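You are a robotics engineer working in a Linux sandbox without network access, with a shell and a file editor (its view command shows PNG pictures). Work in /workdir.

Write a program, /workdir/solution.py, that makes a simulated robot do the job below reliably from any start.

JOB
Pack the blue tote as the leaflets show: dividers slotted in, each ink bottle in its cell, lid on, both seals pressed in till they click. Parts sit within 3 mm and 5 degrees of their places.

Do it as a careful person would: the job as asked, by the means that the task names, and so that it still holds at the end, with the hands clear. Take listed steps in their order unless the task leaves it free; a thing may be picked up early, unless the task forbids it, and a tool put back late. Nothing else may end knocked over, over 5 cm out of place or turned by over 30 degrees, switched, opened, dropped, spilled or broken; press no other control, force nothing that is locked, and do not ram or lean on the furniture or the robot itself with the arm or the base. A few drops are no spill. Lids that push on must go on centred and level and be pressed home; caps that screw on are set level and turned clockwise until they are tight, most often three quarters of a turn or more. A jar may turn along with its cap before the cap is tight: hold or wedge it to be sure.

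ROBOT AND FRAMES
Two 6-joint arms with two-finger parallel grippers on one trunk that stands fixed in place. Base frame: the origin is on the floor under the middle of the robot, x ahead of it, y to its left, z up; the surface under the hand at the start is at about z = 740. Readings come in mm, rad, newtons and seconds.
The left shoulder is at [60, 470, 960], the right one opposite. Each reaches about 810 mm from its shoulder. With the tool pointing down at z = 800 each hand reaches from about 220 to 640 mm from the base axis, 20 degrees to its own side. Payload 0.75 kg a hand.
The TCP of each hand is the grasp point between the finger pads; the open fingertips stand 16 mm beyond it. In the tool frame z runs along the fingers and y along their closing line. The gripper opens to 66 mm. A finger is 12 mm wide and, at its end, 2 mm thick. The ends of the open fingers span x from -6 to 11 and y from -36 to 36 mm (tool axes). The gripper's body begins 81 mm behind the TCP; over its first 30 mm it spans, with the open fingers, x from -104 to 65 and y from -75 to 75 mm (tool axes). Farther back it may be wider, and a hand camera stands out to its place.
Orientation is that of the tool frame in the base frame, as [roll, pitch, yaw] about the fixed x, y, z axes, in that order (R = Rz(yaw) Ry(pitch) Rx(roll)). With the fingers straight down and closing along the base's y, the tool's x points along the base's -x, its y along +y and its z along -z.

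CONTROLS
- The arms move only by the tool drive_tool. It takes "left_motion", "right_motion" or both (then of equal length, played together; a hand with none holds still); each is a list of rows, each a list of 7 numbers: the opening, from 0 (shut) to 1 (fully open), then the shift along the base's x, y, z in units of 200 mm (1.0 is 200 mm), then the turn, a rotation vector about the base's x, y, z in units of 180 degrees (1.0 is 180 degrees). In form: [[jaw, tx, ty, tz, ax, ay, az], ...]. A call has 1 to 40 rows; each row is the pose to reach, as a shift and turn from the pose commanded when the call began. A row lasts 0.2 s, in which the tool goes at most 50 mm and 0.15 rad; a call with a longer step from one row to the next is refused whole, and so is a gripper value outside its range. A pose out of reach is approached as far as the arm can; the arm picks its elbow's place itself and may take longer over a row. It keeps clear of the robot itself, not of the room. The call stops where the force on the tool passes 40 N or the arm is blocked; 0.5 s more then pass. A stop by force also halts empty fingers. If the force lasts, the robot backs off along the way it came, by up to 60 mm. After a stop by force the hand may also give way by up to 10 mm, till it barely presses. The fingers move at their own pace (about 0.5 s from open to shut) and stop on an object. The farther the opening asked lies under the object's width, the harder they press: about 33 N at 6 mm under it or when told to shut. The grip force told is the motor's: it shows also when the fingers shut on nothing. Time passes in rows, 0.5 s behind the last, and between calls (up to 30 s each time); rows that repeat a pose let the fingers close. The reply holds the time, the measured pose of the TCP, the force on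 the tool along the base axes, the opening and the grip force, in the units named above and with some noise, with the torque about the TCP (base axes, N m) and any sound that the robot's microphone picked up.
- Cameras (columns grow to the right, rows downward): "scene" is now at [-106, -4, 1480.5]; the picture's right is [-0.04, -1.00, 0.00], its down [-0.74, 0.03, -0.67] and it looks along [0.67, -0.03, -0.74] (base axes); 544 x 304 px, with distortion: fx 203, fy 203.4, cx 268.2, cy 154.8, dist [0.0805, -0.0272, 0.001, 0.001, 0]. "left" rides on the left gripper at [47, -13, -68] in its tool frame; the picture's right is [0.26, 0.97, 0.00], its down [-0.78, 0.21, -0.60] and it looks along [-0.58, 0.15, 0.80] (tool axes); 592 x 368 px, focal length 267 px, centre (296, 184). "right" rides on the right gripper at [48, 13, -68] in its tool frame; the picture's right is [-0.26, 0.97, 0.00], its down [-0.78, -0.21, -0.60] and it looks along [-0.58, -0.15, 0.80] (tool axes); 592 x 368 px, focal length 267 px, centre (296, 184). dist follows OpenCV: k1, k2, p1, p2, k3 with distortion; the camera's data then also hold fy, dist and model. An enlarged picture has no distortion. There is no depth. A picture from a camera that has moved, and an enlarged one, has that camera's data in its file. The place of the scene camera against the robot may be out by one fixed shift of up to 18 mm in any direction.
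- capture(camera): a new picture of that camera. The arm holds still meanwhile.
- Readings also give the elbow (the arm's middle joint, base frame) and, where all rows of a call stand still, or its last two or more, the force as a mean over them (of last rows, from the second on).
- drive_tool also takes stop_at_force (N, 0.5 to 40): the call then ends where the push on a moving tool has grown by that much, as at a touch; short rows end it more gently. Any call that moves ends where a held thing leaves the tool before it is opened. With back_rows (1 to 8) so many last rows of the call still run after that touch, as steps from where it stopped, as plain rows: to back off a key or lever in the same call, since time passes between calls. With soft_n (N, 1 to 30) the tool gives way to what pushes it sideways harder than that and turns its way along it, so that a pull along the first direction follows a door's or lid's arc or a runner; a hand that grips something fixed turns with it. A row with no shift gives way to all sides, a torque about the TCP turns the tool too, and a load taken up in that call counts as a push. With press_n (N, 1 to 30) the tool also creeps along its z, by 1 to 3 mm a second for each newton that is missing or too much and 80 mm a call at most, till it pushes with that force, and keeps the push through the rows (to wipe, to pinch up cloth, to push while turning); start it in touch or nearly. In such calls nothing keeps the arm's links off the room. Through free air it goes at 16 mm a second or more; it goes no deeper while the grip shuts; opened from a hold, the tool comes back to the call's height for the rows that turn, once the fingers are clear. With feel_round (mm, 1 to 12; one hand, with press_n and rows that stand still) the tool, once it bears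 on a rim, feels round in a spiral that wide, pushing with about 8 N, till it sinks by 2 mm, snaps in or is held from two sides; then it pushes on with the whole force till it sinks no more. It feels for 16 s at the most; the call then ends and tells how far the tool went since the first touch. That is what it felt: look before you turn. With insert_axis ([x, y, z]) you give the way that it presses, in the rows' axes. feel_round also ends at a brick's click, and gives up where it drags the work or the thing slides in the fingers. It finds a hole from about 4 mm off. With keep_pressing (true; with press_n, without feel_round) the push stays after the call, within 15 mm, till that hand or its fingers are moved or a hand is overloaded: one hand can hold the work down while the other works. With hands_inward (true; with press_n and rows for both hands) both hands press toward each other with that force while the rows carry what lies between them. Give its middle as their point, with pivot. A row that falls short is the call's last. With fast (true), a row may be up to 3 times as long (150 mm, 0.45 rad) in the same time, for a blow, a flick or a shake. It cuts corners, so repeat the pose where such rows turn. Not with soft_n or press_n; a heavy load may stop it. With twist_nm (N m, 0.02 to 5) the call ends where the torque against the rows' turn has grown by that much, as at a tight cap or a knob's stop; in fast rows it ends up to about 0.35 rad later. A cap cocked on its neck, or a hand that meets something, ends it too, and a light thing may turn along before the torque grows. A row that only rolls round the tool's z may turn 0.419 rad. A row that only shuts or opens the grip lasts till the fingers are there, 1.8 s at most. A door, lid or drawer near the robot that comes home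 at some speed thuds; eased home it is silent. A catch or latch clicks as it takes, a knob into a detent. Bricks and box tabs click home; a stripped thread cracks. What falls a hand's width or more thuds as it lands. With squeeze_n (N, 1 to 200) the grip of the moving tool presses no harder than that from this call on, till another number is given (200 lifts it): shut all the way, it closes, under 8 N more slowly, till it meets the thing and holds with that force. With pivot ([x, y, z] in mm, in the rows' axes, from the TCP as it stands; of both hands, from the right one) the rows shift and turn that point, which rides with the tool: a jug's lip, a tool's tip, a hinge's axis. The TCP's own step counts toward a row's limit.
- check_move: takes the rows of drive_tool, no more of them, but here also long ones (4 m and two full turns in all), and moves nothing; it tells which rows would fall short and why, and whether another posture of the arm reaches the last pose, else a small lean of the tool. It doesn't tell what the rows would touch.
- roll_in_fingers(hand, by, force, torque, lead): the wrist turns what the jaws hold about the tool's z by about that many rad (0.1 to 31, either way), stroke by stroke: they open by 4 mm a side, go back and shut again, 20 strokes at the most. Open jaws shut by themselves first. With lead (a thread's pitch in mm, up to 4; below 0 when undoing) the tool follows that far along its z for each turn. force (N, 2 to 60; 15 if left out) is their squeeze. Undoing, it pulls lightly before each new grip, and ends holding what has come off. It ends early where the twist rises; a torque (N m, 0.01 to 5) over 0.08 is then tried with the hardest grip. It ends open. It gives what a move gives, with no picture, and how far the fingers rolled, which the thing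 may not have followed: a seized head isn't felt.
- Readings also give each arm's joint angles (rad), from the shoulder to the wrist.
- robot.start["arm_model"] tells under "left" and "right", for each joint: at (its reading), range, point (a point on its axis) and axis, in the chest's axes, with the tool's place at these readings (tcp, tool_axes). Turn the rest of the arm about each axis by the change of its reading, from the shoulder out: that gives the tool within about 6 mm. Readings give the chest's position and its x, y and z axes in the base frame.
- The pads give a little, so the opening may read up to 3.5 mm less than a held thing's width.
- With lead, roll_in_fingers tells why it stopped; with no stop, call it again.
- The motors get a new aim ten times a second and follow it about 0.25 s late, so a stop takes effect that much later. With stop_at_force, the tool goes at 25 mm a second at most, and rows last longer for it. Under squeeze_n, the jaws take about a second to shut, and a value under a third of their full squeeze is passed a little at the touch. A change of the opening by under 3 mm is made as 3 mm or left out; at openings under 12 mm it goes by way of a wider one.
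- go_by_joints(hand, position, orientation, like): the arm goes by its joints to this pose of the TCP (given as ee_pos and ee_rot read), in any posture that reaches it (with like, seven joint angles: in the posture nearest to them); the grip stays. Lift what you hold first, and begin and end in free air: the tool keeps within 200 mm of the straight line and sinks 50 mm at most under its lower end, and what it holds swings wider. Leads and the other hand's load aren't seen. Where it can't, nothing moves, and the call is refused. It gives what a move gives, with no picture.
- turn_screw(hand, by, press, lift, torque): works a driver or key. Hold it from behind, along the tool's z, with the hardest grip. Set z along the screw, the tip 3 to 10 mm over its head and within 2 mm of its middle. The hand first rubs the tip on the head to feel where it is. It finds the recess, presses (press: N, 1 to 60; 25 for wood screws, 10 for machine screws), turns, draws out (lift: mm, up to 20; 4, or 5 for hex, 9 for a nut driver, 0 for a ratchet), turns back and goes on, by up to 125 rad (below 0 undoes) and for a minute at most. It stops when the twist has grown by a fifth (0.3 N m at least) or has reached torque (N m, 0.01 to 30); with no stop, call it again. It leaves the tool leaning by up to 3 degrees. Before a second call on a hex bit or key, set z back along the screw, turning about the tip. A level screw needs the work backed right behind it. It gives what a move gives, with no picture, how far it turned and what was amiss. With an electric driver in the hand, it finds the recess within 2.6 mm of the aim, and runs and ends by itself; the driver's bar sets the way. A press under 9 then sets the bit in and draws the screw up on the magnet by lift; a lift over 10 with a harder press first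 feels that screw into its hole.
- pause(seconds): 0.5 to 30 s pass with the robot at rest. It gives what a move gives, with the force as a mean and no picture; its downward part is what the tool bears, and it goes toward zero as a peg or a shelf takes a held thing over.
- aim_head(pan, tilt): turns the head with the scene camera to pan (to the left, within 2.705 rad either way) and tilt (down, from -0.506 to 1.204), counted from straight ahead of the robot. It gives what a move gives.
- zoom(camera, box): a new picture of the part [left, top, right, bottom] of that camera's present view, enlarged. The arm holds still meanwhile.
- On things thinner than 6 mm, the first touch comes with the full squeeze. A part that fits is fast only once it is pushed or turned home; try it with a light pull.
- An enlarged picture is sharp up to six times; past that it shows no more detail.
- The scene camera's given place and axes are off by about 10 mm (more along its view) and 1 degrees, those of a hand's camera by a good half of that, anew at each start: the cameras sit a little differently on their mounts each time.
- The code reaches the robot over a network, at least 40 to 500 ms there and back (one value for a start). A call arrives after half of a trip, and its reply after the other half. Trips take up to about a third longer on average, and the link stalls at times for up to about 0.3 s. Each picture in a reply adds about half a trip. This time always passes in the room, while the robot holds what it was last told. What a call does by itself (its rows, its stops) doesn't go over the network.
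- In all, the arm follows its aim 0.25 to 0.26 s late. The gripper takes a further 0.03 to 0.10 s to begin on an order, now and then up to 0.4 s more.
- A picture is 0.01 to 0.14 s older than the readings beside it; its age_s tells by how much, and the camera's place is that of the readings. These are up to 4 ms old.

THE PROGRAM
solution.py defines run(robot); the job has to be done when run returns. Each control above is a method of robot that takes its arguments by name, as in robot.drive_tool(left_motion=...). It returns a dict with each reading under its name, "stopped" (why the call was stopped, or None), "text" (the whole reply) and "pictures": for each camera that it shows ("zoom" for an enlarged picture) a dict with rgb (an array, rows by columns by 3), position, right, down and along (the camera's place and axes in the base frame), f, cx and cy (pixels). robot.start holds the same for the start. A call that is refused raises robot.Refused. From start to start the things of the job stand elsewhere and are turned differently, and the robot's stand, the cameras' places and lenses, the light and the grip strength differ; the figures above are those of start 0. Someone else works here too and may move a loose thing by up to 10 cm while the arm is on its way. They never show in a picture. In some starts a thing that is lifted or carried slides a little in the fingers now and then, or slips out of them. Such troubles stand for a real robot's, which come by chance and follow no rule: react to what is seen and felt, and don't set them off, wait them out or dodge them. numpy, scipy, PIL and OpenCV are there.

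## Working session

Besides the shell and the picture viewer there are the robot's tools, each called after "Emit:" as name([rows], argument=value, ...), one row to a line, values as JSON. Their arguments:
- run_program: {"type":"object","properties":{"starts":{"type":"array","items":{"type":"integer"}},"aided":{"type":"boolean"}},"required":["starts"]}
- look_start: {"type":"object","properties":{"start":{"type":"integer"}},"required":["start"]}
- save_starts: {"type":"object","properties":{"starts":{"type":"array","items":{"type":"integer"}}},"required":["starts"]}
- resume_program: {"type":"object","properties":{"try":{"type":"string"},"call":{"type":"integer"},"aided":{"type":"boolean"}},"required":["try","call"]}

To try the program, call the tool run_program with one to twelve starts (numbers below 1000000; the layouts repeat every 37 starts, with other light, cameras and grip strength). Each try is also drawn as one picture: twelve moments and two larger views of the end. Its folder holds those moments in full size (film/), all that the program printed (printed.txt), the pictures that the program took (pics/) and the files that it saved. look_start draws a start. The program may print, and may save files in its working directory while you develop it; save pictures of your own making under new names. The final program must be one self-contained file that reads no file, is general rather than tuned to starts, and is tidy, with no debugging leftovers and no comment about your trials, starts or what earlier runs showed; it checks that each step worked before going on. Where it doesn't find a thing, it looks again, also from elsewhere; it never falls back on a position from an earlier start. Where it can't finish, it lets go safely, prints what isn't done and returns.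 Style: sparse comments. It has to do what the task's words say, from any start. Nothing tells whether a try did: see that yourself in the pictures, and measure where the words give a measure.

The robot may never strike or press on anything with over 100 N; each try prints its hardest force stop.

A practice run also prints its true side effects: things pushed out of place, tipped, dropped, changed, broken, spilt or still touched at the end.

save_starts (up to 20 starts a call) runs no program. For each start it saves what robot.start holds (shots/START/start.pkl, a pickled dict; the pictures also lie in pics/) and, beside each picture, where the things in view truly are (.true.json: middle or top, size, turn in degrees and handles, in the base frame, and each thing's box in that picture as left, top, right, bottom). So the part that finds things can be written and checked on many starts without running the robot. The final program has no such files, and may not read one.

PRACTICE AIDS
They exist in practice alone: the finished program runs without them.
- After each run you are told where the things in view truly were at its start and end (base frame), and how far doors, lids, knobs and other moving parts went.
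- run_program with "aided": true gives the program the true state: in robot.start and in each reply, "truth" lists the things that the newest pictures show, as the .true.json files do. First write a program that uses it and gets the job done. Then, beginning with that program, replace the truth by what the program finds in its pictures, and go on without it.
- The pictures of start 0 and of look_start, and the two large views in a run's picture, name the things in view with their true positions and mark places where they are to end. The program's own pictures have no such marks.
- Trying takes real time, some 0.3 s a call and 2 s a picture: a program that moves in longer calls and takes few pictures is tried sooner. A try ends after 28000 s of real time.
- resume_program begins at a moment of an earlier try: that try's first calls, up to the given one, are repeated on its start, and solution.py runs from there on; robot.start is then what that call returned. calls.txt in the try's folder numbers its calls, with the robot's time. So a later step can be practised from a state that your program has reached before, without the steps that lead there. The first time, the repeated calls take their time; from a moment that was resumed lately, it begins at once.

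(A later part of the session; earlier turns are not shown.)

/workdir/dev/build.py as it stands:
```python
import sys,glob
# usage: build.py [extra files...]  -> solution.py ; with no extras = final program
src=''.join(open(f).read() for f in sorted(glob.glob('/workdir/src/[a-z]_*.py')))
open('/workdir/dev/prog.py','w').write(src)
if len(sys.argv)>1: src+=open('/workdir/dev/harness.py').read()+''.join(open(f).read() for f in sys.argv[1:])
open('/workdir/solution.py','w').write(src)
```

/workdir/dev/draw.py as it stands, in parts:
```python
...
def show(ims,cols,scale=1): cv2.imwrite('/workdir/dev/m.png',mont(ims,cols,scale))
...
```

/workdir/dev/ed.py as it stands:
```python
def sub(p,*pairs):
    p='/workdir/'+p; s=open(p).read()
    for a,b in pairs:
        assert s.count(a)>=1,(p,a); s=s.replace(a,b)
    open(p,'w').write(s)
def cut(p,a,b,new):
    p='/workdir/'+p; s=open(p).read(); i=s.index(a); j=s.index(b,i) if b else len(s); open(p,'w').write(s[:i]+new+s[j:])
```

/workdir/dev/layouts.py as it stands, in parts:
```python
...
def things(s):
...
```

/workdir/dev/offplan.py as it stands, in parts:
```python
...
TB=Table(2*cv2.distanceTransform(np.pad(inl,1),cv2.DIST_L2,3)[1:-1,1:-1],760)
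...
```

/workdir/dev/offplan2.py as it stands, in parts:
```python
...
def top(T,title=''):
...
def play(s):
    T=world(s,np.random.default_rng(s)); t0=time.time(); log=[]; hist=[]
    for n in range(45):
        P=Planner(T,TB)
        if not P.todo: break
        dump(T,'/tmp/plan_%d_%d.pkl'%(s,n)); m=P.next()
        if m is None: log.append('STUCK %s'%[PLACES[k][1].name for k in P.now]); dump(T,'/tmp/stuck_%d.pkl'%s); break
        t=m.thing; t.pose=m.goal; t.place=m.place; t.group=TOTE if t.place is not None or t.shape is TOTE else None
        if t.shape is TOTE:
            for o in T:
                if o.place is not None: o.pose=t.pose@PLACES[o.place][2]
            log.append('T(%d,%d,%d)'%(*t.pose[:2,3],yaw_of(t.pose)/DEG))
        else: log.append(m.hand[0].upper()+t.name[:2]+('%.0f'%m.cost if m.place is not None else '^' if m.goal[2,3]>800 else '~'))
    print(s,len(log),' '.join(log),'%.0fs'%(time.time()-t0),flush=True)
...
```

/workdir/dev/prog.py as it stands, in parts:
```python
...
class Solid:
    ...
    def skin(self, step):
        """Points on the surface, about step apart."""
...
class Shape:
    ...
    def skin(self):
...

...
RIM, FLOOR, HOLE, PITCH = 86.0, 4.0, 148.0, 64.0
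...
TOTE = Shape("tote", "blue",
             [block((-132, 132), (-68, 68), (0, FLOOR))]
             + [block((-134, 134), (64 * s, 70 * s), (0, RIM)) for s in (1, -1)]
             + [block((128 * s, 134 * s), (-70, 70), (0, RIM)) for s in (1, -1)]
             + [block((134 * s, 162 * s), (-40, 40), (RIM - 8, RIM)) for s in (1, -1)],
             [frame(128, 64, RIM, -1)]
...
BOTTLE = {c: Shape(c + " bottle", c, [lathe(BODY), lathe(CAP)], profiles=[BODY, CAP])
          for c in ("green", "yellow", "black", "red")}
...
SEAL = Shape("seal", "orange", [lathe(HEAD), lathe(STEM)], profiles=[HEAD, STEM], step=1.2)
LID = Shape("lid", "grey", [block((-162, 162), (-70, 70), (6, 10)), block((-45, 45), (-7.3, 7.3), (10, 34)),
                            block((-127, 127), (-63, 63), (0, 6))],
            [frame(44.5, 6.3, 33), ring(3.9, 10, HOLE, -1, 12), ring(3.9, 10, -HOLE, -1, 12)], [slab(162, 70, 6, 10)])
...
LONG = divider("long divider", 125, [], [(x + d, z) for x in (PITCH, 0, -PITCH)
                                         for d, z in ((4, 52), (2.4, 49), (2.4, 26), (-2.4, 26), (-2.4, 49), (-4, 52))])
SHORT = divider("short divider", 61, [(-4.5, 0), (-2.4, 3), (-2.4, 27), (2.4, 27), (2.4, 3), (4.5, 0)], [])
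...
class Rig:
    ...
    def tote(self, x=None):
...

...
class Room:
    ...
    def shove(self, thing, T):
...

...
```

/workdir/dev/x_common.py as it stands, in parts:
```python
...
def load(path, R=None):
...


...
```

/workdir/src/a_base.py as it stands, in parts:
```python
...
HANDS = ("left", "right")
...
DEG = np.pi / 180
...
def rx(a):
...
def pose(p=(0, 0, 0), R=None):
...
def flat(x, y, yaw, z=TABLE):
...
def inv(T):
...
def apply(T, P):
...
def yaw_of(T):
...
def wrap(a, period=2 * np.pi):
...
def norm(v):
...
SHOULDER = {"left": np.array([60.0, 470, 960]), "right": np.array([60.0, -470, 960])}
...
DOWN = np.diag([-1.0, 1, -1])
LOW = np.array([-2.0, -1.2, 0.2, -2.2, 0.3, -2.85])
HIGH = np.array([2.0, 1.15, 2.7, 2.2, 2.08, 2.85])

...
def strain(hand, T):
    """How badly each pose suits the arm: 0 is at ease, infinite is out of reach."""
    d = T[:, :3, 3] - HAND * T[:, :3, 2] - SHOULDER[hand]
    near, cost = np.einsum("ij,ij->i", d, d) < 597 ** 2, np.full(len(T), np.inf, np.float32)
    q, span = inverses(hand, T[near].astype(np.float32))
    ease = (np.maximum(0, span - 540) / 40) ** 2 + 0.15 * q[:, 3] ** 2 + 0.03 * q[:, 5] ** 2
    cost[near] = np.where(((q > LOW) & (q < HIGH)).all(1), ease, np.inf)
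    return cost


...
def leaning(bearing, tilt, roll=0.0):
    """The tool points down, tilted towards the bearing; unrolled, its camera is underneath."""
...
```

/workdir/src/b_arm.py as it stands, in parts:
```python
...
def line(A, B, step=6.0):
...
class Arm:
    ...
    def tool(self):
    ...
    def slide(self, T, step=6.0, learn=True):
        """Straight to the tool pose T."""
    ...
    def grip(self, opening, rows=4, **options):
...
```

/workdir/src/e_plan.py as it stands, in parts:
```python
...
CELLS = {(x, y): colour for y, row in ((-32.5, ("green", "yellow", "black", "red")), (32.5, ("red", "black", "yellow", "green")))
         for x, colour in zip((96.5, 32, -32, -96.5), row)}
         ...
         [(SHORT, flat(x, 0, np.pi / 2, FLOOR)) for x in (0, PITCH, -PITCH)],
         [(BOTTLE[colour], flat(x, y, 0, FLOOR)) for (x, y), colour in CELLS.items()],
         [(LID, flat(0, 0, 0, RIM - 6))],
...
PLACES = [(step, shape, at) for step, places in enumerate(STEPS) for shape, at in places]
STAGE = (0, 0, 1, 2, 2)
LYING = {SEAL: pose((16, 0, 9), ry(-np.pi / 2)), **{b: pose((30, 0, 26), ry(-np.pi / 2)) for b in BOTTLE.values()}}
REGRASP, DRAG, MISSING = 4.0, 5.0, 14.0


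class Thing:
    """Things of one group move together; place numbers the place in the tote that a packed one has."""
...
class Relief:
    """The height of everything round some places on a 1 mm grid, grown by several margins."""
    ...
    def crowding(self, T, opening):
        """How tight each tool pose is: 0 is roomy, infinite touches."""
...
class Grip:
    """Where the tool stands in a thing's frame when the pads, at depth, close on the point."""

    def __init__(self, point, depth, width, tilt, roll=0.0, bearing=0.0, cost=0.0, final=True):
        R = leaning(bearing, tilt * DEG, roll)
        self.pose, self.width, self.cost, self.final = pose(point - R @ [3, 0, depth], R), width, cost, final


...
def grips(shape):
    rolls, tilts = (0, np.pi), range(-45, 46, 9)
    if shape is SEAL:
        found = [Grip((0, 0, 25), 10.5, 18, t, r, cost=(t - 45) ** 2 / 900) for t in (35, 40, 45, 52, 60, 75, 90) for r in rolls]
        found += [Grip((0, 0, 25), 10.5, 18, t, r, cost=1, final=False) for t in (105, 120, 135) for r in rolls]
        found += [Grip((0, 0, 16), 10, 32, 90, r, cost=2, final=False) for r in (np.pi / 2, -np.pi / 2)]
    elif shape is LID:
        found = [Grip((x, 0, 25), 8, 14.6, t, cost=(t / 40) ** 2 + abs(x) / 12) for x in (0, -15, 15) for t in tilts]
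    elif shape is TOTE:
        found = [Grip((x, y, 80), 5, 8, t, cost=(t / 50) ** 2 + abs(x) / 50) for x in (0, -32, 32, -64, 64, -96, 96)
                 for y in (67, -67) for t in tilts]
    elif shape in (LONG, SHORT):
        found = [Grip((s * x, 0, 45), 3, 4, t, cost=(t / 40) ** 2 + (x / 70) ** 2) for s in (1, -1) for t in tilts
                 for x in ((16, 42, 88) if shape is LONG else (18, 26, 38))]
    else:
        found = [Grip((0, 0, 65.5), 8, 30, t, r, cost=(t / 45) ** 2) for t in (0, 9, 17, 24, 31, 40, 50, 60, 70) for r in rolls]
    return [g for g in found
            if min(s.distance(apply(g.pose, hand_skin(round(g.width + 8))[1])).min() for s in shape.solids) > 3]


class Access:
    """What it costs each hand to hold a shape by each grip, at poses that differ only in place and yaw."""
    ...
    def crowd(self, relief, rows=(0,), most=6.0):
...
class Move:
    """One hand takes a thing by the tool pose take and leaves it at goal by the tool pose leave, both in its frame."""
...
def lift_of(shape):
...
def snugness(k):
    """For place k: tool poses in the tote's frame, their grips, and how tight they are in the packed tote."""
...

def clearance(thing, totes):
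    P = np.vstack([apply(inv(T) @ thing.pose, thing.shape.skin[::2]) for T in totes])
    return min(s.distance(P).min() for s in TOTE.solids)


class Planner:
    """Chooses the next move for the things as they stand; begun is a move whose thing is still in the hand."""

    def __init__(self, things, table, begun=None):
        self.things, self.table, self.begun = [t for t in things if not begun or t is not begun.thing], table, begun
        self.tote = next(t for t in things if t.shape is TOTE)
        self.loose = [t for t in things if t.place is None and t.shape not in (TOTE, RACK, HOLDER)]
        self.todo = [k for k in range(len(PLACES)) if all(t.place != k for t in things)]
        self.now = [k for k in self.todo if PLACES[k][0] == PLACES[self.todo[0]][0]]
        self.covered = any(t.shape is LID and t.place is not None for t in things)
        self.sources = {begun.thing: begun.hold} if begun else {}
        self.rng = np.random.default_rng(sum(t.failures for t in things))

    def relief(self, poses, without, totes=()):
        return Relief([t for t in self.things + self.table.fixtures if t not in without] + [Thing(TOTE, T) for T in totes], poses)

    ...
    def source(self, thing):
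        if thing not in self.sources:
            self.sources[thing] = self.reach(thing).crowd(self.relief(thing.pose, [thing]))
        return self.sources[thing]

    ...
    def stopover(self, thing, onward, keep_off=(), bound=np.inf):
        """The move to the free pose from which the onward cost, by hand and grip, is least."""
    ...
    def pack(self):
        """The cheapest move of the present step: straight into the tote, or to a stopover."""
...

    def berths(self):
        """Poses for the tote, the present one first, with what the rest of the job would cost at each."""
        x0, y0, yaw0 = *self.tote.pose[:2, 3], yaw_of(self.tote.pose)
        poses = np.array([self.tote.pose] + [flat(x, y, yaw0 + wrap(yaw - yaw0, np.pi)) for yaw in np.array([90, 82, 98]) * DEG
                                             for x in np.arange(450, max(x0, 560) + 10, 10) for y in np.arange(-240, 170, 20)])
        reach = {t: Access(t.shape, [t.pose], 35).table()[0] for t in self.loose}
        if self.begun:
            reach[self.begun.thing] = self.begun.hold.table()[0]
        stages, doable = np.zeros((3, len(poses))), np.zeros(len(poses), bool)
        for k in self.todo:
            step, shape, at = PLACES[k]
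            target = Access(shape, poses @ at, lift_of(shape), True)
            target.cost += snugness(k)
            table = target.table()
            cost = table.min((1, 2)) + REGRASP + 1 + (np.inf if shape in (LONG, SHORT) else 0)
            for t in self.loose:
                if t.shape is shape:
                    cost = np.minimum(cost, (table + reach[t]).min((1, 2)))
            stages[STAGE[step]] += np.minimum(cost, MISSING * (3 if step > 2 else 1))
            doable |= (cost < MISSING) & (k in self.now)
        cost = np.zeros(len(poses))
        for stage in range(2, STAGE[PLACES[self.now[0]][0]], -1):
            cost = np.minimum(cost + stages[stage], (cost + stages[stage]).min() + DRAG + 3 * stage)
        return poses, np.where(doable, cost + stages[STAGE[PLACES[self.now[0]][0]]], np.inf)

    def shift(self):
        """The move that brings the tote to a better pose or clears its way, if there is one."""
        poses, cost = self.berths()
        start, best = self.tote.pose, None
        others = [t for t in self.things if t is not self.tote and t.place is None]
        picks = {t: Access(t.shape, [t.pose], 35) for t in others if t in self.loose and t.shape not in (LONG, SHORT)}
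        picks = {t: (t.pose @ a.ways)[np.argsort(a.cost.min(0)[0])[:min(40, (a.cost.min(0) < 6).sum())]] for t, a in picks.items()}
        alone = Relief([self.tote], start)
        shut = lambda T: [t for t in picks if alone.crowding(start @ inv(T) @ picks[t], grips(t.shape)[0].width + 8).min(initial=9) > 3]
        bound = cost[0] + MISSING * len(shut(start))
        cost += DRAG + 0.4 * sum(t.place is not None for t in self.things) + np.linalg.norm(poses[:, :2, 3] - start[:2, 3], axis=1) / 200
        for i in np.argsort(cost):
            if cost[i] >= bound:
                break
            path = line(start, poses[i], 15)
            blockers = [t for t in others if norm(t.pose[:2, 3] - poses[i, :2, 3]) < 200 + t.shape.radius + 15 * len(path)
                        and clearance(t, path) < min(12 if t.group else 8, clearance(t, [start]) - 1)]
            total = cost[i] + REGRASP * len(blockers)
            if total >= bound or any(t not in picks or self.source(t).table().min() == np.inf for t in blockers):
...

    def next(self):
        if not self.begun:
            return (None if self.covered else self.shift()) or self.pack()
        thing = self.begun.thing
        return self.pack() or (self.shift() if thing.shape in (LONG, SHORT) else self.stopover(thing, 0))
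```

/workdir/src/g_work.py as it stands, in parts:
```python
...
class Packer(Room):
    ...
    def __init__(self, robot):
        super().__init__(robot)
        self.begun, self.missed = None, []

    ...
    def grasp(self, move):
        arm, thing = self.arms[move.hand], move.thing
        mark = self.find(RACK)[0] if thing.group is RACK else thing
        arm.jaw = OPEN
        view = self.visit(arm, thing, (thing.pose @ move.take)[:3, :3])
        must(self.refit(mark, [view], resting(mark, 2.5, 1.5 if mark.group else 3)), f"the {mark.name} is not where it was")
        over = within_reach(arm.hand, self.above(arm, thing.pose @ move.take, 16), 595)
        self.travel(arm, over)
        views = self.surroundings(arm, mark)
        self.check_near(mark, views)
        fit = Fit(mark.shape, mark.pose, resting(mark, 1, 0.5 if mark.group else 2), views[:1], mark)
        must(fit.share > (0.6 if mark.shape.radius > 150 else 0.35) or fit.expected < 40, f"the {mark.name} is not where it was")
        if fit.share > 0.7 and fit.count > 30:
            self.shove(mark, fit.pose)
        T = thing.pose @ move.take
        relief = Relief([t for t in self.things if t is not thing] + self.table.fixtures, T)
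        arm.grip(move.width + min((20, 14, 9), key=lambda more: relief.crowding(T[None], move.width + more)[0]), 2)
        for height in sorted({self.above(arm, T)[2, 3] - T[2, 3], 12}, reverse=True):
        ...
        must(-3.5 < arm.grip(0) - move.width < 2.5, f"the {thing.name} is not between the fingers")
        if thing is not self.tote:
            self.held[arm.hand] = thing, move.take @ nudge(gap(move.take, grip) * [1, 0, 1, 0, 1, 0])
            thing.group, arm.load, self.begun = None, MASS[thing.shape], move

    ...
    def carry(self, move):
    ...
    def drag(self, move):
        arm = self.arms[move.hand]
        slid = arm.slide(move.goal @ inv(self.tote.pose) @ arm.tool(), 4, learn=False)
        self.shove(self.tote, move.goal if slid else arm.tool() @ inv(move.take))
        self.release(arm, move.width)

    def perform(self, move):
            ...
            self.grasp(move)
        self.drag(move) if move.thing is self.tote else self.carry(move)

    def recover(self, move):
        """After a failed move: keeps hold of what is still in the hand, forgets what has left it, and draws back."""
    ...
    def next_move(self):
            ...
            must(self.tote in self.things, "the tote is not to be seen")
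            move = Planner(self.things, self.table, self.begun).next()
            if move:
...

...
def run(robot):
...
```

View /workdir/dev/m.png

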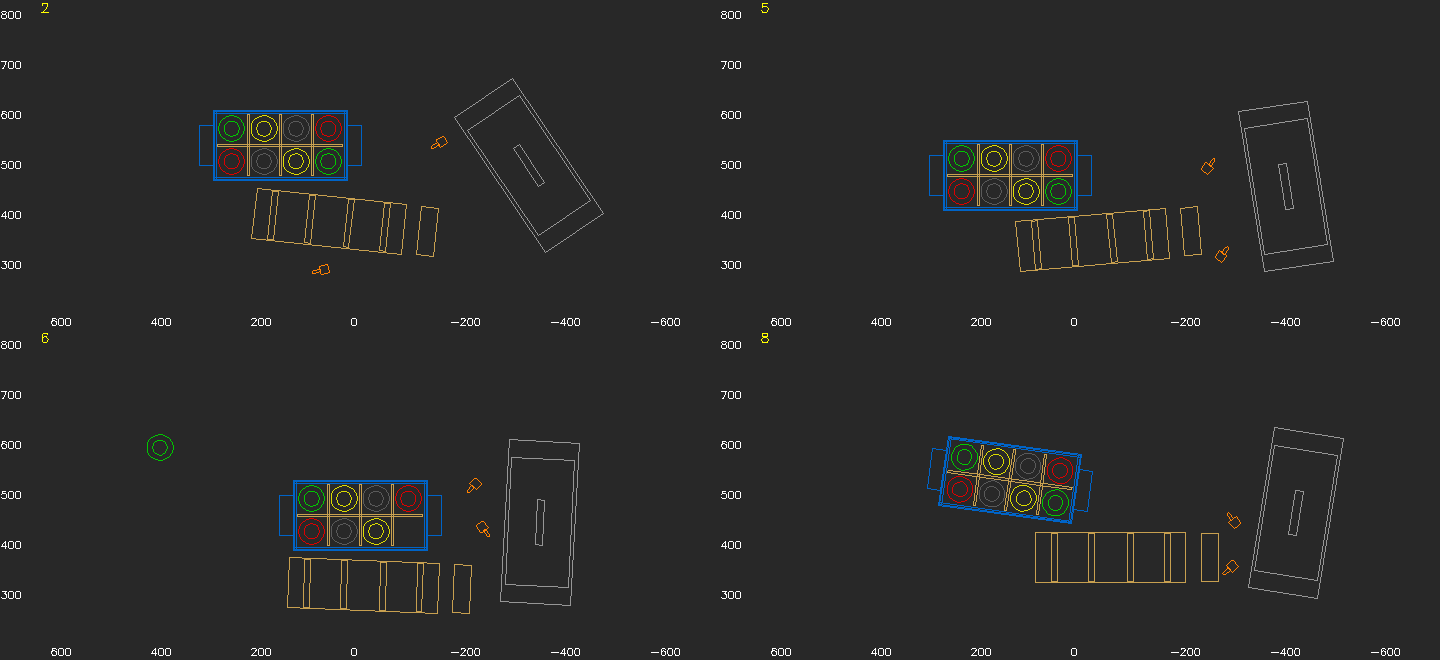

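```bash
cd /workdir/dev; python - <<'E'
from ed import *
cut('src/e_plan.py',"    def berths(self):","        cost = np.zeros(len(poses))\n        for stage",'''    def berths(self, forced):
        """Poses for the tote, the present one first, with what the rest of the job would cost at each."""
        x0, y0, yaw0 = *self.tote.pose[:2, 3], yaw_of(self.tote.pose)
        poses = np.array([self.tote.pose] + [flat(x, y, yaw0 + wrap(yaw - yaw0, np.pi)) for yaw in np.array([90, 82, 98]) * DEG
                                             for x in np.arange(450, max(x0, 560) + 10, 10) for y in np.arange(-240, 170, 20)])
        stages, doable = np.zeros((3, len(poses))), np.zeros(len(poses), bool)
        for (step, shape), places in itertools.groupby(self.todo, lambda k: PLACES[k][:2]):
            reach = [(self.begun.hold if self.begun and t is self.begun.thing else Access(shape, [t.pose], 35)).table()[0]
                     for t in self.loose if t.shape is shape]
            regrasp, handover = DETOURS.get(shape, (REGRASP + 1, 2 * REGRASP))
            costs = []
            for k in places:
                target = Access(shape, poses @ PLACES[k][2], lift_of(shape), True)
                target.cost += snugness(k)
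                table = target.table()
                row = [np.min([(table + r).min((1, 2)), (table.min(2) + r.min(1)).min(1) + regrasp,
                               table.min((1, 2)) + handover + forced * MISSING], 0) for r in reach]
                costs.append(row + [table.min((1, 2)) + REGRASP] * (3 - len(row)) * (len(row) < 2 and shape in (SEAL, *BOTTLE.values())))
                doable |= (np.min(row + [np.full(len(poses), np.inf)], 0) < MISSING) & (k in self.now)
            costs = np.minimum(costs, MISSING * (3 if step > 2 else 1))
            stages[STAGE[step]] += np.min([costs[range(len(costs)), order].sum(0) for order in itertools.permutations(range(costs.shape[1]), len(costs))], 0)
''')
E
python - <<'E'
from ed import *
# simpler handling of unknown things: pad with a reach that suits every grip at a price
cut('src/e_plan.py',"            reach = [(self.begun.hold","        cost = np.zeros(len(poses))\n        for stage",'''            places = list(places)
            reach = [(self.begun.hold if self.begun and t is self.begun.thing else Access(shape, [t.pose], 35)).table()[0]
                     for t in self.loose if t.shape is shape]
            known = len(reach)
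            reach += [np.full((2, 1), REGRASP)] * (len(places) - known)
            regrasp, handover = DETOURS.get(shape, (REGRASP + 1, 2 * REGRASP))
            costs = []
            for k in places:
                target = Access(shape, poses @ PLACES[k][2], lift_of(shape), True)
                target.cost += snugness(k)
                table = target.table()
                costs.append([np.min([(table + r).min((1, 2)), (table.min(2) + r.min(1)).min(1) + regrasp,
                                      table.min((1, 2)) + handover + forced * MISSING], 0) for r in reach])
            costs = np.minimum(costs, MISSING * (3 if step > 2 else 1))
            doable |= (costs[:, :known] < MISSING).any((0, 1)) & (places[0] in self.now)
            stages[STAGE[step]] += np.min([costs[range(len(places)), order].sum(0)
                                           for order in itertools.permutations(range(len(reach)), len(places))], 0)
''')
sub('src/e_plan.py',
("""         [(BOTTLE[colour], flat(x, y, 0, FLOOR)) for (x, y), colour in CELLS.items()],""",
 """         [(BOTTLE[colour], flat(x, y, 0, FLOOR)) for colour in BOTTLE for (x, y) in CELLS if CELLS[x, y] == colour],"""),
("REGRASP, DRAG, MISSING = 4.0, 5.0, 14.0\n","""REGRASP, DRAG, MISSING = 4.0, 5.0, 14.0
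# What it costs to set a thing down and take it anew, with the same hand and with the other.
DETOURS = {LONG: (np.inf, np.inf), SHORT: (np.inf, np.inf), LID: (REGRASP + 3, np.inf), SEAL: (REGRASP + 1, REGRASP + 2)}
"""),
("    def shift(self):","    def shift(self, forced=False):"),
("        poses, cost = self.berths()\n","        poses, cost = self.berths(forced)\n"),
("        bound = cost[0] + MISSING * len(shut(start))\n","        bound = np.inf if forced else cost[0] + MISSING * len(shut(start))\n        cost[np.linalg.norm(poses[:, :2, 3] - start[:2, 3], axis=1) < (30 if forced else 1)] = np.inf\n"),
("""    def next(self):
        if not self.begun:
            return (None if self.covered else self.shift()) or self.pack()
        thing = self.begun.thing
        return self.pack() or (self.shift() if thing.shape in (LONG, SHORT) else self.stopover(thing, 0))
""","""    def next(self, just_dragged):
        if self.begun and self.begun.thing.shape not in (LONG, SHORT):
            return self.pack() or self.stopover(self.begun.thing, 0)
        if self.covered:
            return self.pack()
        return not (just_dragged or self.begun) and self.shift() or self.pack() or self.shift(True)
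"""))
sub('src/g_work.py',("Planner(self.things, self.table, self.begun).next()","Planner(self.things, self.table, self.begun).next(self.dragged)"),
("self.begun, self.missed = None, []","self.begun, self.missed, self.dragged = None, [], False"),
("        self.drag(move) if move.thing is self.tote else self.carry(move)\n","        self.drag(move) if move.thing is self.tote else self.carry(move)\n        self.dragged = move.thing is self.tote\n"))
sub('dev/offplan2.py',("m=P.next()","m=P.next(bool(log) and log[-1][0]=='T')"),("if m is None","if not m"))
E
cd ..; python dev/build.py; cat > dev/t.py <<'E'
from offplan2 import *
import cProfile,pstats
cProfile.run('play(2)','/tmp/prof'); pstats.Stats('/tmp/prof').sort_stats('cumtime').print_stats(22)
E
(timeout 560 python dev/offplan2.py "[6,8,5]" > /tmp/b.txt 2>&1 & cd dev; python t.py | cut -c1-150 | grep -v "^$" | head -32; wait); cat /tmp/b.txt
```

```text
2 19 Lgr~ T(540,160,90) Llo1 Lsh0 Lsh0 Lsh1 Lbl0 Lre0 Lye0 Lgr0 Lye0 Lbl0 Lre1 Lgr2 T(520,20,82) Rli3 Rse1 Rse^ Lse1 77s
Fri Dec 25 02:54:14 2026    /tmp/prof
         3883722 function calls (3883645 primitive calls) in 77.205 seconds
   Ordered by: cumulative time
   List reduced from 266 to 22 due to restriction <22>
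   ncalls  tottime  percall  cumtime  percall filename:lineno(function)
        1    0.000    0.000   77.205   77.205 {built-in method builtins.exec}
        1    0.000    0.000   77.205   77.205 <string>:1(<module>)
        1    0.010    0.010   77.205   77.205 /workdir/dev/offplan2.py:14(play)
       19    0.001    0.000   76.851    4.045 /workdir/dev/prog.py:1122(next)
       14    0.275    0.020   73.607    5.258 /workdir/dev/prog.py:1079(shift)
      676    5.645    0.008   43.383    0.064 /workdir/dev/prog.py:895(__init__)
       14    0.372    0.027   41.817    2.987 /workdir/dev/prog.py:1050(berths)
     2704   15.011    0.006   30.018    0.011 /workdir/dev/prog.py:159(strain)
    18172    0.717    0.000   22.274    0.001 /workdir/dev/prog.py:967(clearance)
28079/28004    0.162    0.000   20.616    0.001 {built-in method builtins.min}
   145376    0.230    0.000   17.789    0.000 /workdir/dev/prog.py:969(<genexpr>)
   128718    5.320    0.000   16.855    0.000 /workdir/dev/prog.py:360(distance)
   332413   13.545    0.000   13.545    0.000 {method 'reduce' of 'numpy.ufunc' objects}
   146758    0.203    0.000   11.725    0.000 {method 'max' of 'numpy.ndarray' objects}
     2704    7.605    0.003   10.733    0.004 /workdir/dev/prog.py:138(inverses)
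     1352    6.859    0.005    6.903    0.005 /workdir/dev/prog.py:91(shifted)
      706    0.245    0.000    6.520    0.009 /workdir/dev/prog.py:844(crowding)
     2196    4.147    0.002    6.102    0.003 /workdir/dev/prog.py:836(rise)
      277    0.111    0.000    5.714    0.021 /workdir/dev/prog.py:904(crowd)
       16    0.011    0.001    3.243    0.203 /workdir/dev/prog.py:1036(pack)
6 18 Lye~ T(460,40,90) Llo1 Lsh0 Lsh1 Rsh1 Lbl0 Lre0 Lye0 Lye0 Lgr0 Lbl1 Lre1 Lgr2 Rli1 Rse1 Rse^ Lse1 55s
8 19 Rlo1 Rsh1 Rsh1 Rsh3 Lbl~ T(530,140,82) Lbl0 Lye0 Lre0 Lgr0 Lbl0 Lre1 Lye1 Lgr1 T(510,-140,90) Rli0 Rse^ Rse1 STUCK ['seal'] 86s
5 17 Rlo1 Rsh1 Rsh2 Lsh3 T(490,40,90) Lbl0 Lre0 Lye0 Lgr0 Lbl1 Lre2 Lye3 Lgr3 Rli2 Rse1 Rse^ Lse1 50s
```

```bash
cd /workdir/dev; python - <<'E'
from ed import *
cut('src/e_plan.py',"def clearance(","class Planner:",'''def placing(k, totes):
    """The cost of filling place k, by the tote's pose, hand and grip."""
    step, shape, at = PLACES[k]
    target = Access(shape, totes @ at, lift_of(shape), True)
    target.cost += snugness(k)
    return target.table()


@functools.lru_cache(None)
def placing_at_berths(k):
    return placing(k, BERTHS)


def clearance(thing, totes):
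    P = np.vstack([apply(inv(T) @ thing.pose, thing.shape.skin[::2]) for T in totes])
    return np.maximum(np.abs(P[:, 0]) - 134, np.abs(P[:, 1]) - 70).min()


''')
cut('src/e_plan.py',"        x0, y0, yaw0 = *self.tote","        stages, doable","""        poses = np.concatenate([[self.tote.pose], BERTHS])
""")
sub('src/e_plan.py',("""                target = Access(shape, poses @ PLACES[k][2], lift_of(shape), True)
                target.cost += snugness(k)
                table = target.table()
""","""                table = np.concatenate([placing(k, poses[:1]), placing_at_berths(k)])
"""),
("STAGE = (0, 0, 1, 2, 2)\n","""STAGE = (0, 0, 1, 2, 2)
BERTHS = np.array([flat(x, y, yaw * DEG) for yaw in (90, 82, 98) for x in range(450, 610, 10) for y in range(-240, 190, 20)])
"""),
("        cost = np.zeros(len(poses))\n        for stage","        doable &= poses[:, 0, 3] < max(self.tote.pose[0, 3], 560) + 10\n        cost = np.zeros(len(poses))\n        for stage"))
E
cd ..; python dev/build.py; cd dev;  python - <<'E'
from offplan2 import *
import glob
for s in (8,):
  for f in ['/tmp/plan_8_16.pkl','/tmp/plan_8_17.pkl','/tmp/stuck_8.pkl']:
    T=load(f); P=Planner(T,TB); print(P.now,P.tote.pose[:2,3])
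    for t in P.loose:
        print(t.name,t.pose[:3,3],np.arctan2(-t.pose[1,2],-t.pose[0,2])/DEG,'src',P.source(t).table().min(2),'free',Access(SEAL,[t.pose],35).table().min(2))
show([top(load('/tmp/stuck_8.pkl'))],1)
E
```

```text
[13, 14] [ 510. -140.]
seal [ 341.47 -286.95  749.  ] 131.1389202709794 src [[ inf 0.95]] free [[ inf 0.08]]
seal [ 463.95 -295.6   749.  ] 35.9675743398319 src [[inf inf]] free [[inf 0.5]]
[13, 14] [ 510. -140.]
seal [ 503.88 -233.22  839.  ] 112.5 src [[ inf 0.51]] free [[ inf 0.12]]
seal [ 463.95 -295.6   749.  ] 35.9675743398319 src [[inf inf]] free [[inf 0.5]]
[14] [ 510. -140.]
seal [ 463.95 -295.6   749.  ] 35.9675743398319 src [[inf inf]] free [[inf 0.5]]
```

View /workdir/dev/m.png

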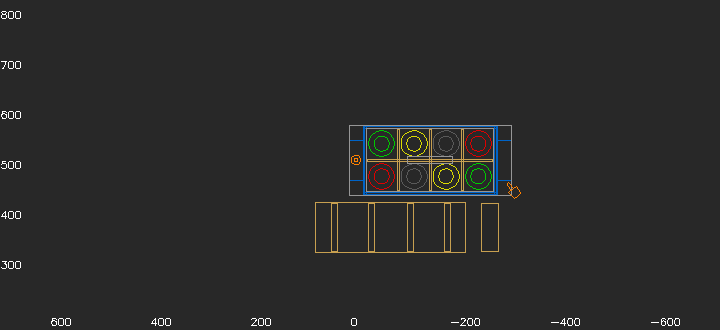

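```bash
cd /workdir/dev; python - <<'E'
from ed import *
cut('src/e_plan.py',"    def shift(self, forced=False):",None,'''    def shift(self, forced=False):
        """The move that brings the tote to a better pose or clears the room round it, if there is one."""
        poses, cost = self.berths(forced)
        start, bound, best = self.tote.pose, np.inf, None
        others = [t for t in self.things if t is not self.tote and t.place is None]
        picks = {t: Access(t.shape, [t.pose], 35) for t in others if t in self.loose and t.shape not in (LONG, SHORT)}
        picks = {t: (t.pose @ a.ways)[np.argsort(a.cost.min(0)[0])[:min(40, (a.cost.min(0) < 6).sum())]] for t, a in picks.items()}
        bare, closed = (Relief([self.tote] + [Thing(LID, start @ flat(0, 0, 0, RIM - 6))] * n, start) for n in (0, 1))
        shut = lambda T: [t for t in picks if (closed if t.shape is SEAL else bare).crowding(
            start @ inv(T) @ picks[t], grips(t.shape)[0].width + 8).min(initial=9) > 1.5]
        way = np.linalg.norm(poses[:, :2, 3] - start[:2, 3], axis=1)
        cost[1:] += DRAG + 0.4 * sum(t.place is not None for t in self.things) + way[1:] / 200
        cost[way < 30 * forced] = np.inf
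        for i in np.argsort(cost):
            if cost[i] >= bound:
                break
            path = line(start, poses[i], 15)
            blockers = [t for t in others if norm(t.pose[:2, 3] - poses[i, :2, 3]) < 200 + t.shape.radius + way[i]
                        and clearance(t, path) < min(12 if t.group else 8, clearance(t, [start]) - 1)]
            total = cost[i] + REGRASP * len(blockers)
            if total >= bound or any(t not in picks or self.source(t).table().min() == np.inf for t in blockers):
                continue
            for t in shut(poses[i]):
                if t not in blockers:
                    free = self.source(t).table().min() < np.inf
                    blockers += [t] * bool(free)
                    total += REGRASP if free else MISSING
            move = self.haul(path, blockers) if i else None
            total += move.cost / 2 if i else 0
            if total < bound:
                bound, best = total, (move, blockers, path)
        move, blockers, path = best or (None, [], None)
        for t in blockers:
            onward = np.min([placing(k, path[-1][None])[0] for k in range(len(PLACES)) if PLACES[k][1] is t.shape], 0)
            aside = self.stopover(t, np.minimum(onward, REGRASP + 1), path)
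            if aside:
                return aside
        return None if blockers else move

    def haul(self, path, cleared):
        """The move that drags the tote along the path, by its wall or by the lid's handle."""
        relief = self.relief(path + [self.tote.pose], [t for t in self.things if t.group is TOTE or t in cleared])
        ends = [self.reach(self.top, T @ inv(self.tote.pose) @ self.top.pose).crowd(relief) for T in (self.tote.pose, path[-1])]
        ends[0].cost = ends[1].cost = (ends[0].cost + ends[1].cost) / 2
        return Move(self.top, *ends)

    def next(self, just_dragged):
        if self.begun and self.begun.thing.shape not in (LONG, SHORT):
            return self.pack() or self.stopover(self.begun.thing, 0)
        eager = not (just_dragged or self.begun) and self.top is self.tote
        return eager and self.shift() or self.pack() or self.shift(True)
''')
sub('src/e_plan.py',
("        self.covered = any(t.shape is LID and t.place is not None for t in things)\n","        self.top = next((t for t in things if t.shape is LID and t.place is not None), self.tote)\n"),
("        if self.covered:\n            poses = np.array","        if self.top is not self.tote:\n            poses = np.array"),
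("[Thing(TOTE, T) for T in totes], poses)","[Thing(LID, T @ flat(0, 0, 0, RIM - 6)) for T in totes], poses)"),
)
sub('src/g_work.py',
("        if thing is not self.tote:\n            self.held","        if thing is not self.top():\n            self.held"),
("""        slid = arm.slide(move.goal @ inv(self.tote.pose) @ arm.tool(), 4, learn=False)
        self.shove(self.tote, move.goal if slid""","""        slid = arm.slide(move.goal @ inv(move.thing.pose) @ arm.tool(), 4, learn=False)
        self.shove(move.thing, move.goal if slid"""),
("""        self.drag(move) if move.thing is self.tote else self.carry(move)
        self.dragged = move.thing is self.tote
""","""        self.dragged = move.thing is self.top()
        self.drag(move) if self.dragged else self.carry(move)
"""))
sub('dev/offplan2.py',("t=m.thing; t.pose=m.goal;","t=m.thing\n        if t.shape is LID and t.place is not None: m.goal=m.goal@inv(PLACES[t.place][2]); t=P.tote\n        t.pose=m.goal;"))
E
cd ..; python dev/build.py; (timeout 570 python dev/offplan2.py "range(0,37,2)" > /tmp/a.txt 2>&1 & timeout 570 python dev/offplan2.py "range(1,37,2)" > /tmp/b.txt 2>&1; wait); cat /tmp/a.txt /tmp/b.txt | sed -E 's/[LR](lo|sh|bl|re|ye|gr)[0-3] //g'
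```

```text
0 20 Lbl~ Lgr~ Lre~ T(510,80,82) Rli4 Rse1 Rse~ Lse1 23s
2 18 T(530,80,82) T(519,20,82) Rli3 Rse1 Rse^ Lse1 16s
4 21 T(530,-80,98) Lgr~ T(499,120,98) T(510,-19,90) Rli2 Rse~ Rse1 Rse^ Lse2 34s
6 17 T(460,20,90) Rli1 Rse2 Rse^ Lse1 7s
8 19 Lbl~ T(530,140,82) T(510,-119,90) Rli0 Rse3 Rse^ Rse1 22s
10 19 Lye~ Lgr~ Lre~ T(479,59,98) Rli4 Rse1 STUCK ['seal'] 162s
12 18 Lgr~ T(499,60,90) Rli4 Rse1 Rse~ Lse1 9s
14 18 Lbl~ T(489,40,82) Rli1 Rse1 Rse^ Lse2 13s
16 21 Rli~ T(530,-220,82) Lgr~ T(550,100,90) T(540,-200,90) Rli0 Rse3 Rse^ Rse1 32s
18 18 Lbl~ T(460,79,82) Rli2 Rse1 Rse^ Lse1 7s
20 17 T(510,60,82) Rli3 Rse2 Rse^ Lse1 9s
22 17 T(460,19,98) Rli1 Rse1 Rse^ Lse1 5s
24 16 Rse~ T(510,-180,90) Lgr~ T(530,60,82) STUCK ['yellow bottle'] 93s
26 21 T(540,-160,90) Rsh4 Lye~ Lye~ T(560,139,82) T(540,-199,90) Rli0 Rse1 Rse~ Rse1 19s
28 20 Lye~ Lgr~ T(520,40,82) Lre~ Rli3 Rse2 Rse~ Lse1 6s
30 19 T(520,-220,82) Lre~ Lse~ T(480,60,90) Rli2 Lse1 Rse2 11s
32 18 T(460,80,90) Lgr~ Rli2 Rse1 Rse^ Lse1 3s
34 22 T(540,-180,98) Lgr~ Rse~ T(490,40,98) Lgr4 Rbl~ Lye~ Rli3 Rse1 Rse~ Lse1 13s
36 17 T(480,100,90) Rli4 Rse2 Rse~ Lse1 3s
1 23 Rse~ T(520,-140,90) Lbl~ Lre~ Lye~ T(530,120,90) T(510,-160,82) Rli0 Rse1 Rse^ Rse1 66s
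3 17 T(459,79,82) Rli2 Rse1 Rse^ Lse1 7s
5 17 T(490,39,90) Rli2 Rse1 Rse^ Lse1 10s
7 15 Rli5 Lse1 Rse3 6s
9 22 T(590,-240,82) Rre~ Lgr~ Lgr~ Lye~ T(470,59,98) Rli3 Rse1 Rse^ Lse1 28s
11 24 T(600,-239,90) Lre~ Lgr~ Lye~ Rse~ T(529,100,98) Lye~ T(550,-220,90) Rli0 Rse1 Rse~ Rse1 59s
13 19 Lye~ Lre~ T(510,39,82) Rli3 Rse2 Rse~ Lse1 13s
15 18 Lye~ Lbl~ T(450,0,98) Lgr4 Rli1 Rse1 Rse3 10s
17 19 T(490,100,90) T(500,0,98) Rli2 Rse~ Rse1 Rse^ Lse2 15s
19 19 Lbl~ T(490,160,90) T(490,-120,90) Rli0 Rse3 Rse^ Lse1 14s
21 16 T(469,100,82) Rli3 Rse1 Lse4 7s
23 18 T(470,100,90) Rli4 Rse~ Rse1 Rse^ Lse1 9s
25 22 Rse~ T(540,-180,90) Lbl~ Lre~ T(540,140,90) T(540,-180,90) Rli0 Rse1 Rse~ Rse1 32s
27 19 T(500,119,90) Lbl4 T(520,20,82) Rli2 Rse~ Rse1 Rse^ Lse1 18s
29 19 Lye~ T(500,59,90) Lbl~ Rli3 Rse2 Rse~ Lse1 9s
31 20 T(550,-180,90) Rsh4 Lgr~ T(550,120,90) T(550,-180,90) Rli0 Rse1 Rse^ Rse1 22s
33 19 T(540,-80,98) Rse~ T(500,40,82) Rli2 Rse1 Rse^ Lse1 27s
35 17 T(500,80,90) Rli5 Rse1 Rse^ Lse1 7s
```

```bash
cd /workdir/dev;  python - <<'E'
from offplan2 import *
for s in (10,24):
    T=load('/tmp/stuck_%d.pkl'%s); P=Planner(T,TB); print(P.now,P.tote.pose[:2,3])
    for t in P.loose:
        print(t.name,t.pose[:3,3],np.arctan2(-t.pose[1,2],-t.pose[0,2])/DEG,'src',P.source(t).table().min(2),'free',Access(t.shape,[t.pose],35).table().min(2))
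show([top(load(f)) for f in ['/tmp/plan_10_0.pkl','/tmp/stuck_10.pkl','/tmp/plan_24_0.pkl','/tmp/stuck_24.pkl']],2)
E
```

```text
[13] [480.  60.]
seal [ 674.87 -125.11  749.  ] 83.29503839420846 src [[inf inf]] free [[inf inf]]
[7] [530.  60.]
yellow bottle [681.  61. 740.] -180.0 src [[inf inf]] free [[inf inf]]
lid [ 492. -408.  740.] -180.0 src [[inf  0.]] free [[inf  0.]]
seal [ 444. -530.  749.] 180.0 src [[ inf 0.43]] free [[ inf 0.05]]
seal [ 276.74 -312.19  749.  ] 162.50465098394062 src [[ inf 0.45]] free [[ inf 0.03]]
```

View /workdir/dev/m.png

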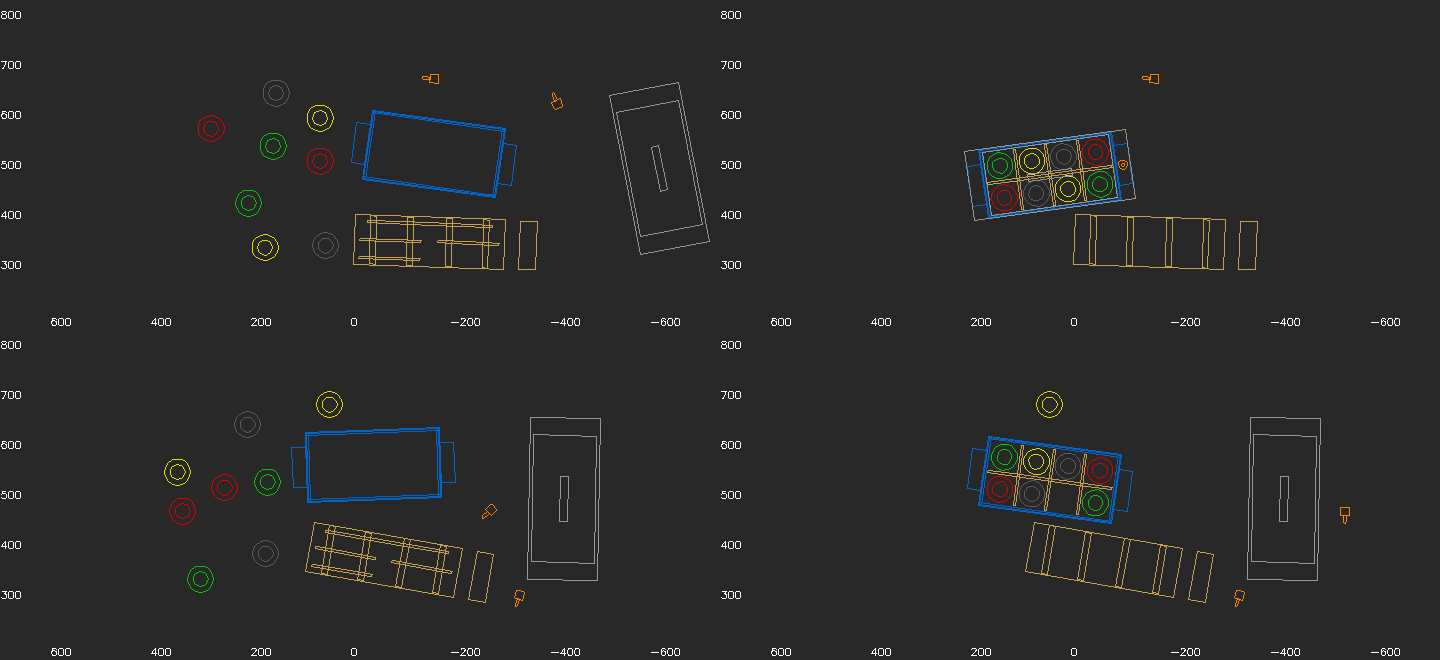

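```bash
cd /workdir/dev; cat layouts.py | head -20; python - <<'E'
from offplan2 import *
from layouts import things
B=[];S=[]
for s in range(37):
    for t in things(s):
        c=np.array(t['centre']); D=min(norm((c-SHOULDER[h])[:2]) for h in HANDS)
        if 'bottle' in t['name']: B.append((round(D),s,*c[:2]))
        if 'orange' in t['name']: S.append((round(D),s,*c[:2]))
print([tuple(map(int,b)) for b in sorted(B)[::-1][:16]]); print([tuple(map(int,b)) for b in sorted(S)[::-1][:10]],len(S))
print('min',sorted(B)[:3],sorted(S)[:5])
import pickle
m=pickle.load(open('/workdir/shots/0/start.pkl','rb'))['arm_model']['left']
print([j['range'] for j in m['joints']] if 'joints' in m else m)
E
```

```text
import json,glob,numpy as np,cv2
def things(s):
    out=[]
    for c in ['scene','left','right']:
        for t in json.load(open(f'shots/{s}/pics/000_{c}.true.json'))['things']:
            if not any(o['name']==t['name'] and np.linalg.norm(np.array(o['centre'])-t['centre'])<3 for o in out): out.append(t)
    return out
if __name__=='__main__':
    tiles=[]
    for s in range(37):
        T=things(s)
        im=np.full((240,400,3),255,np.uint8)
        P=lambda x,y:(int(200-y*0.27),int(240-(x-100)*0.3))
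        for t in T:
            c=t['centre'];a=np.radians(t['yaw']);sx,sy,_=t['size']
            col={'red':(0,0,255),'bla':(0,0,0),'yel':(0,200,200),'gre':(0,160,0),'blu':(255,0,0),'ora':(0,128,255)}.get(t['name'][:3],(100,100,100))
            if 'grey' in t['name']: col=(130,130,130)
            if 'bottle' in t['name']: cv2.circle(im,P(*c[:2]),7,col,-1)
            else:
                pts=[P(c[0]+u*sx/2*np.cos(a)-v*sy/2*np.sin(a),c[1]+u*sx/2*np.sin(a)+v*sy/2*np.cos(a)) for u,v in[(1,1),(1,-1),(-1,-1),(-1,1)]]
[(744, 24, 681, 61), (740, 1, 660, 37), (737, 11, 719, 140), (732, 34, 676, -74), (730, 34, 663, 58), (710, 27, 662, 94), (709, 35, 667, 103), (709, 29, 659, 90), (707, 5, 667, 107), (706, 28, 697, 166), (702, 25, 725, 244), (698, 32, 602, 30), (697, 18, 624, 60), (694, 9, 683, 165), (693, 0, 679, 159), (690, 16, 664, 137)]
[(696, 10, 673, -141), (642, 20, 645, -206), (625, 23, 604, -163), (613, 17, 596, -172), (589, 0, 637, -353), (585, 27, 565, -175), (576, 2, 543, -157), (574, 10, 629, -392), (570, 36, 551, -181), (567, 30, 446, -54)] 71
min [(235, 22, np.float64(281.0), np.float64(389.0)), (258, 3, np.float64(318.0), np.float64(463.0)), (272, 17, np.float64(330.0), np.float64(441.0))] [(236, 22, np.float64(268.0), np.float64(-359.0)), (243, 13, np.float64(300.0), np.float64(-433.0)), (244, 9, np.float64(296.0), np.float64(-410.0)), (254, 15, np.float64(294.0), np.float64(-372.0)), (278, 24, np.float64(292.0), np.float64(-317.0))]
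{'at': [0.76812, 0.36792, 0.0, 1.33396, -0.00035, 1.46171, 0.76568], 'range': [[-3.05433, 3.05433], [-1.81514, 1.22173], [0.0, 0.0], [0.03491, 3.10669], [-3.05433, 3.05433], [-1.8326, 2.19911], [-3.05433, 3.05433]], 'point': [[60.0, 470.0, -48.0], [60.0, 470.0, 0.0], [60.0, 470.0, 0.0], [177.6, 356.4, 258.5], [320.2, 218.7, 232.4], [391.5, 149.8, 219.3], [389.9, 151.4, 114.6]], 'axis': [[0.0, 0.0, -1.0], [0.6948, 0.7192, 0.0], [0.0, 0.0, 0.0], [0.6948, 0.7192, 0.0], [-0.713, 0.6888, 0.1306], [0.6948, 0.7192, 0.0004], [0.0154, -0.0155, 0.9998]], 'slides': [False, False, False, False, False, False, False], 'tcp': [388.5, 152.9, 19.6], 'tool_axes': [[-0.9999, 0.0016, 0.0146], [0.0019, 0.9999, 0.0155], [-0.0146, 0.0155, -0.9998]]}
```

```bash
cd /workdir/dev; python - <<'E'
from ed import *
sub('src/a_base.py',
("LOW = np.array([-2.0, -1.2, 0.2, -2.2, 0.3, -2.85])\nHIGH = np.array([2.0, 1.15, 2.7, 2.2, 2.08, 2.85])","LOW = np.array([-2.0, -1.2, 0.2, -2.2, 0.2, -2.85])\nHIGH = np.array([2.0, 1.19, 2.7, 2.2, 2.08, 2.85])"),
("""    ease = (np.maximum(0, span - 540) / 40) ** 2 + 0.15 * q[:, 3] ** 2 + 0.03 * q[:, 5] ** 2
""","""    limits = np.maximum(0, [(span - 540) / 40, (q[:, 1] - 1.12) / 0.045, (0.4 - q[:, 4]) / 0.15])
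    ease = (limits ** 2).sum(0) + 0.15 * q[:, 3] ** 2 + 0.03 * q[:, 5] ** 2
"""))
sub('src/e_plan.py',
("""roll=0.0, bearing=0.0, cost=0.0, final=True):
        R = leaning(bearing, tilt * DEG, roll)
""","""roll=0.0, askew=0.0, cost=0.0, final=True):
        R = rx(askew * DEG) @ leaning(0, tilt * DEG, roll)
"""),
("""for r in (np.pi / 2, -np.pi / 2)]
""","""for r in (np.pi / 2, -np.pi / 2)]
        found += [Grip((0, 0, 24), 10.5, 21, t, np.pi, a, cost=5, final=False) for t in (40, 52, 128, 140) for a in (-25, 25)]
"""),
("for t in (0, 9, 17, 24, 31, 40, 50, 60, 70) for r in rolls]","for t in (0, 9, 17, 24, 31, 40, 48, 55, 62, 70) for r in rolls]"),
("self.sources[thing] = self.reach(thing).crowd(self.relief(thing.pose, [thing]))","self.sources[thing] = self.reach(thing).crowd(self.relief(thing.pose, [thing]), most=10)"),
("(a.cost.min(0) < 6).sum()","(a.cost.min(0) < 10).sum()"))
E
cd ..; python dev/build.py; cd dev; python - <<'E'
from offplan2 import *
def src(t): 
    return Access(t.shape,[t.pose],35).crowd(Relief([],t.pose),most=10)
for D in range(730,775,5):
    out=[]
    for b in (-30,-34,-38,-42):
        p=SHOULDER['left'][:2]+D*np.array([np.cos(b*DEG),np.sin(b*DEG)]); out.append(src(Thing(BOTTLE['red'],flat(*p,0))).table()[0,0].min())
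    print(D,np.array(out))
for D in range(660,735,10):
    out=[]
    for yaw in range(0,181,12):
        p=SHOULDER['right'][:2]+[D,0]; out.append(src(Thing(SEAL,flat(*p,yaw*DEG)@LYING[SEAL])).table()[0,1].min())
    print(D,np.array(out).round(1))
print([(round(np.arccos(-g.pose[2,2])/DEG),g.cost) for g in grips(SEAL)])
E
```

```text
730 [1.46 1.49 1.54 1.47]
735 [1.67 1.75 1.83 1.73]
740 [1.93 1.94 2.23 1.89]
745 [2.57 2.34 2.36 2.36]
750 [3.14 3.13 3.11 3.13]
755 [4.58 4.74 4.54 4.66]
760 [inf inf inf inf]
765 [inf inf inf inf]
770 [inf inf inf inf]
660 [0.5 0.5 0.7 1.2 2.1 2.3 2.5 2.3 2.3 2.5 2.3 2.6 2.  1.6 1.4 1.3]
670 [0.7 0.7 1.  1.4 3.4 2.4 2.4 2.6 2.6 2.4 2.4 3.4 2.3 1.8 1.8 1.7]
680 [1.  1.1 1.3 1.7 4.  2.6 2.3 3.1 3.1 2.3 2.6 4.6 4.1 2.  2.1 3.1]
690 [1.3 1.4 1.4 2.5 4.2 3.1 2.4 3.1 3.1 2.4 3.1 5.5 4.7 2.4 2.  2.6]
700 [1.5 1.5 1.6 4.2 4.3 inf 2.6 2.8 2.8 2.6 inf inf 5.9 5.  2.3 2.4]
710 [2.  1.5 2.2 5.2 4.9 inf 4.  2.8 2.8 4.  inf inf inf inf 4.5 3.4]
720 [1.9 2.1 4.4 5.1 inf inf inf 4.6 4.6 inf inf inf inf inf inf inf]
730 [3.4 3.5 6.5 6.5 inf inf inf inf inf inf inf inf inf inf inf inf]
[(35, 0.1111111111111111), (35, 0.1111111111111111), (40, 0.027777777777777776), (40, 0.027777777777777776), (45, 0.0), (45, 0.0), (52, 0.05444444444444444), (52, 0.05444444444444444), (60, 0.25), (60, 0.25), (75, 1.0), (75, 1.0), (90, 2.25), (90, 2.25), (105, 1), (105, 1), (120, 1), (120, 1), (135, 1), (135, 1), (90, 2), (90, 2), (46, 5), (46, 5), (56, 5), (56, 5), (124, 5), (124, 5), (134, 5), (134, 5)]
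```

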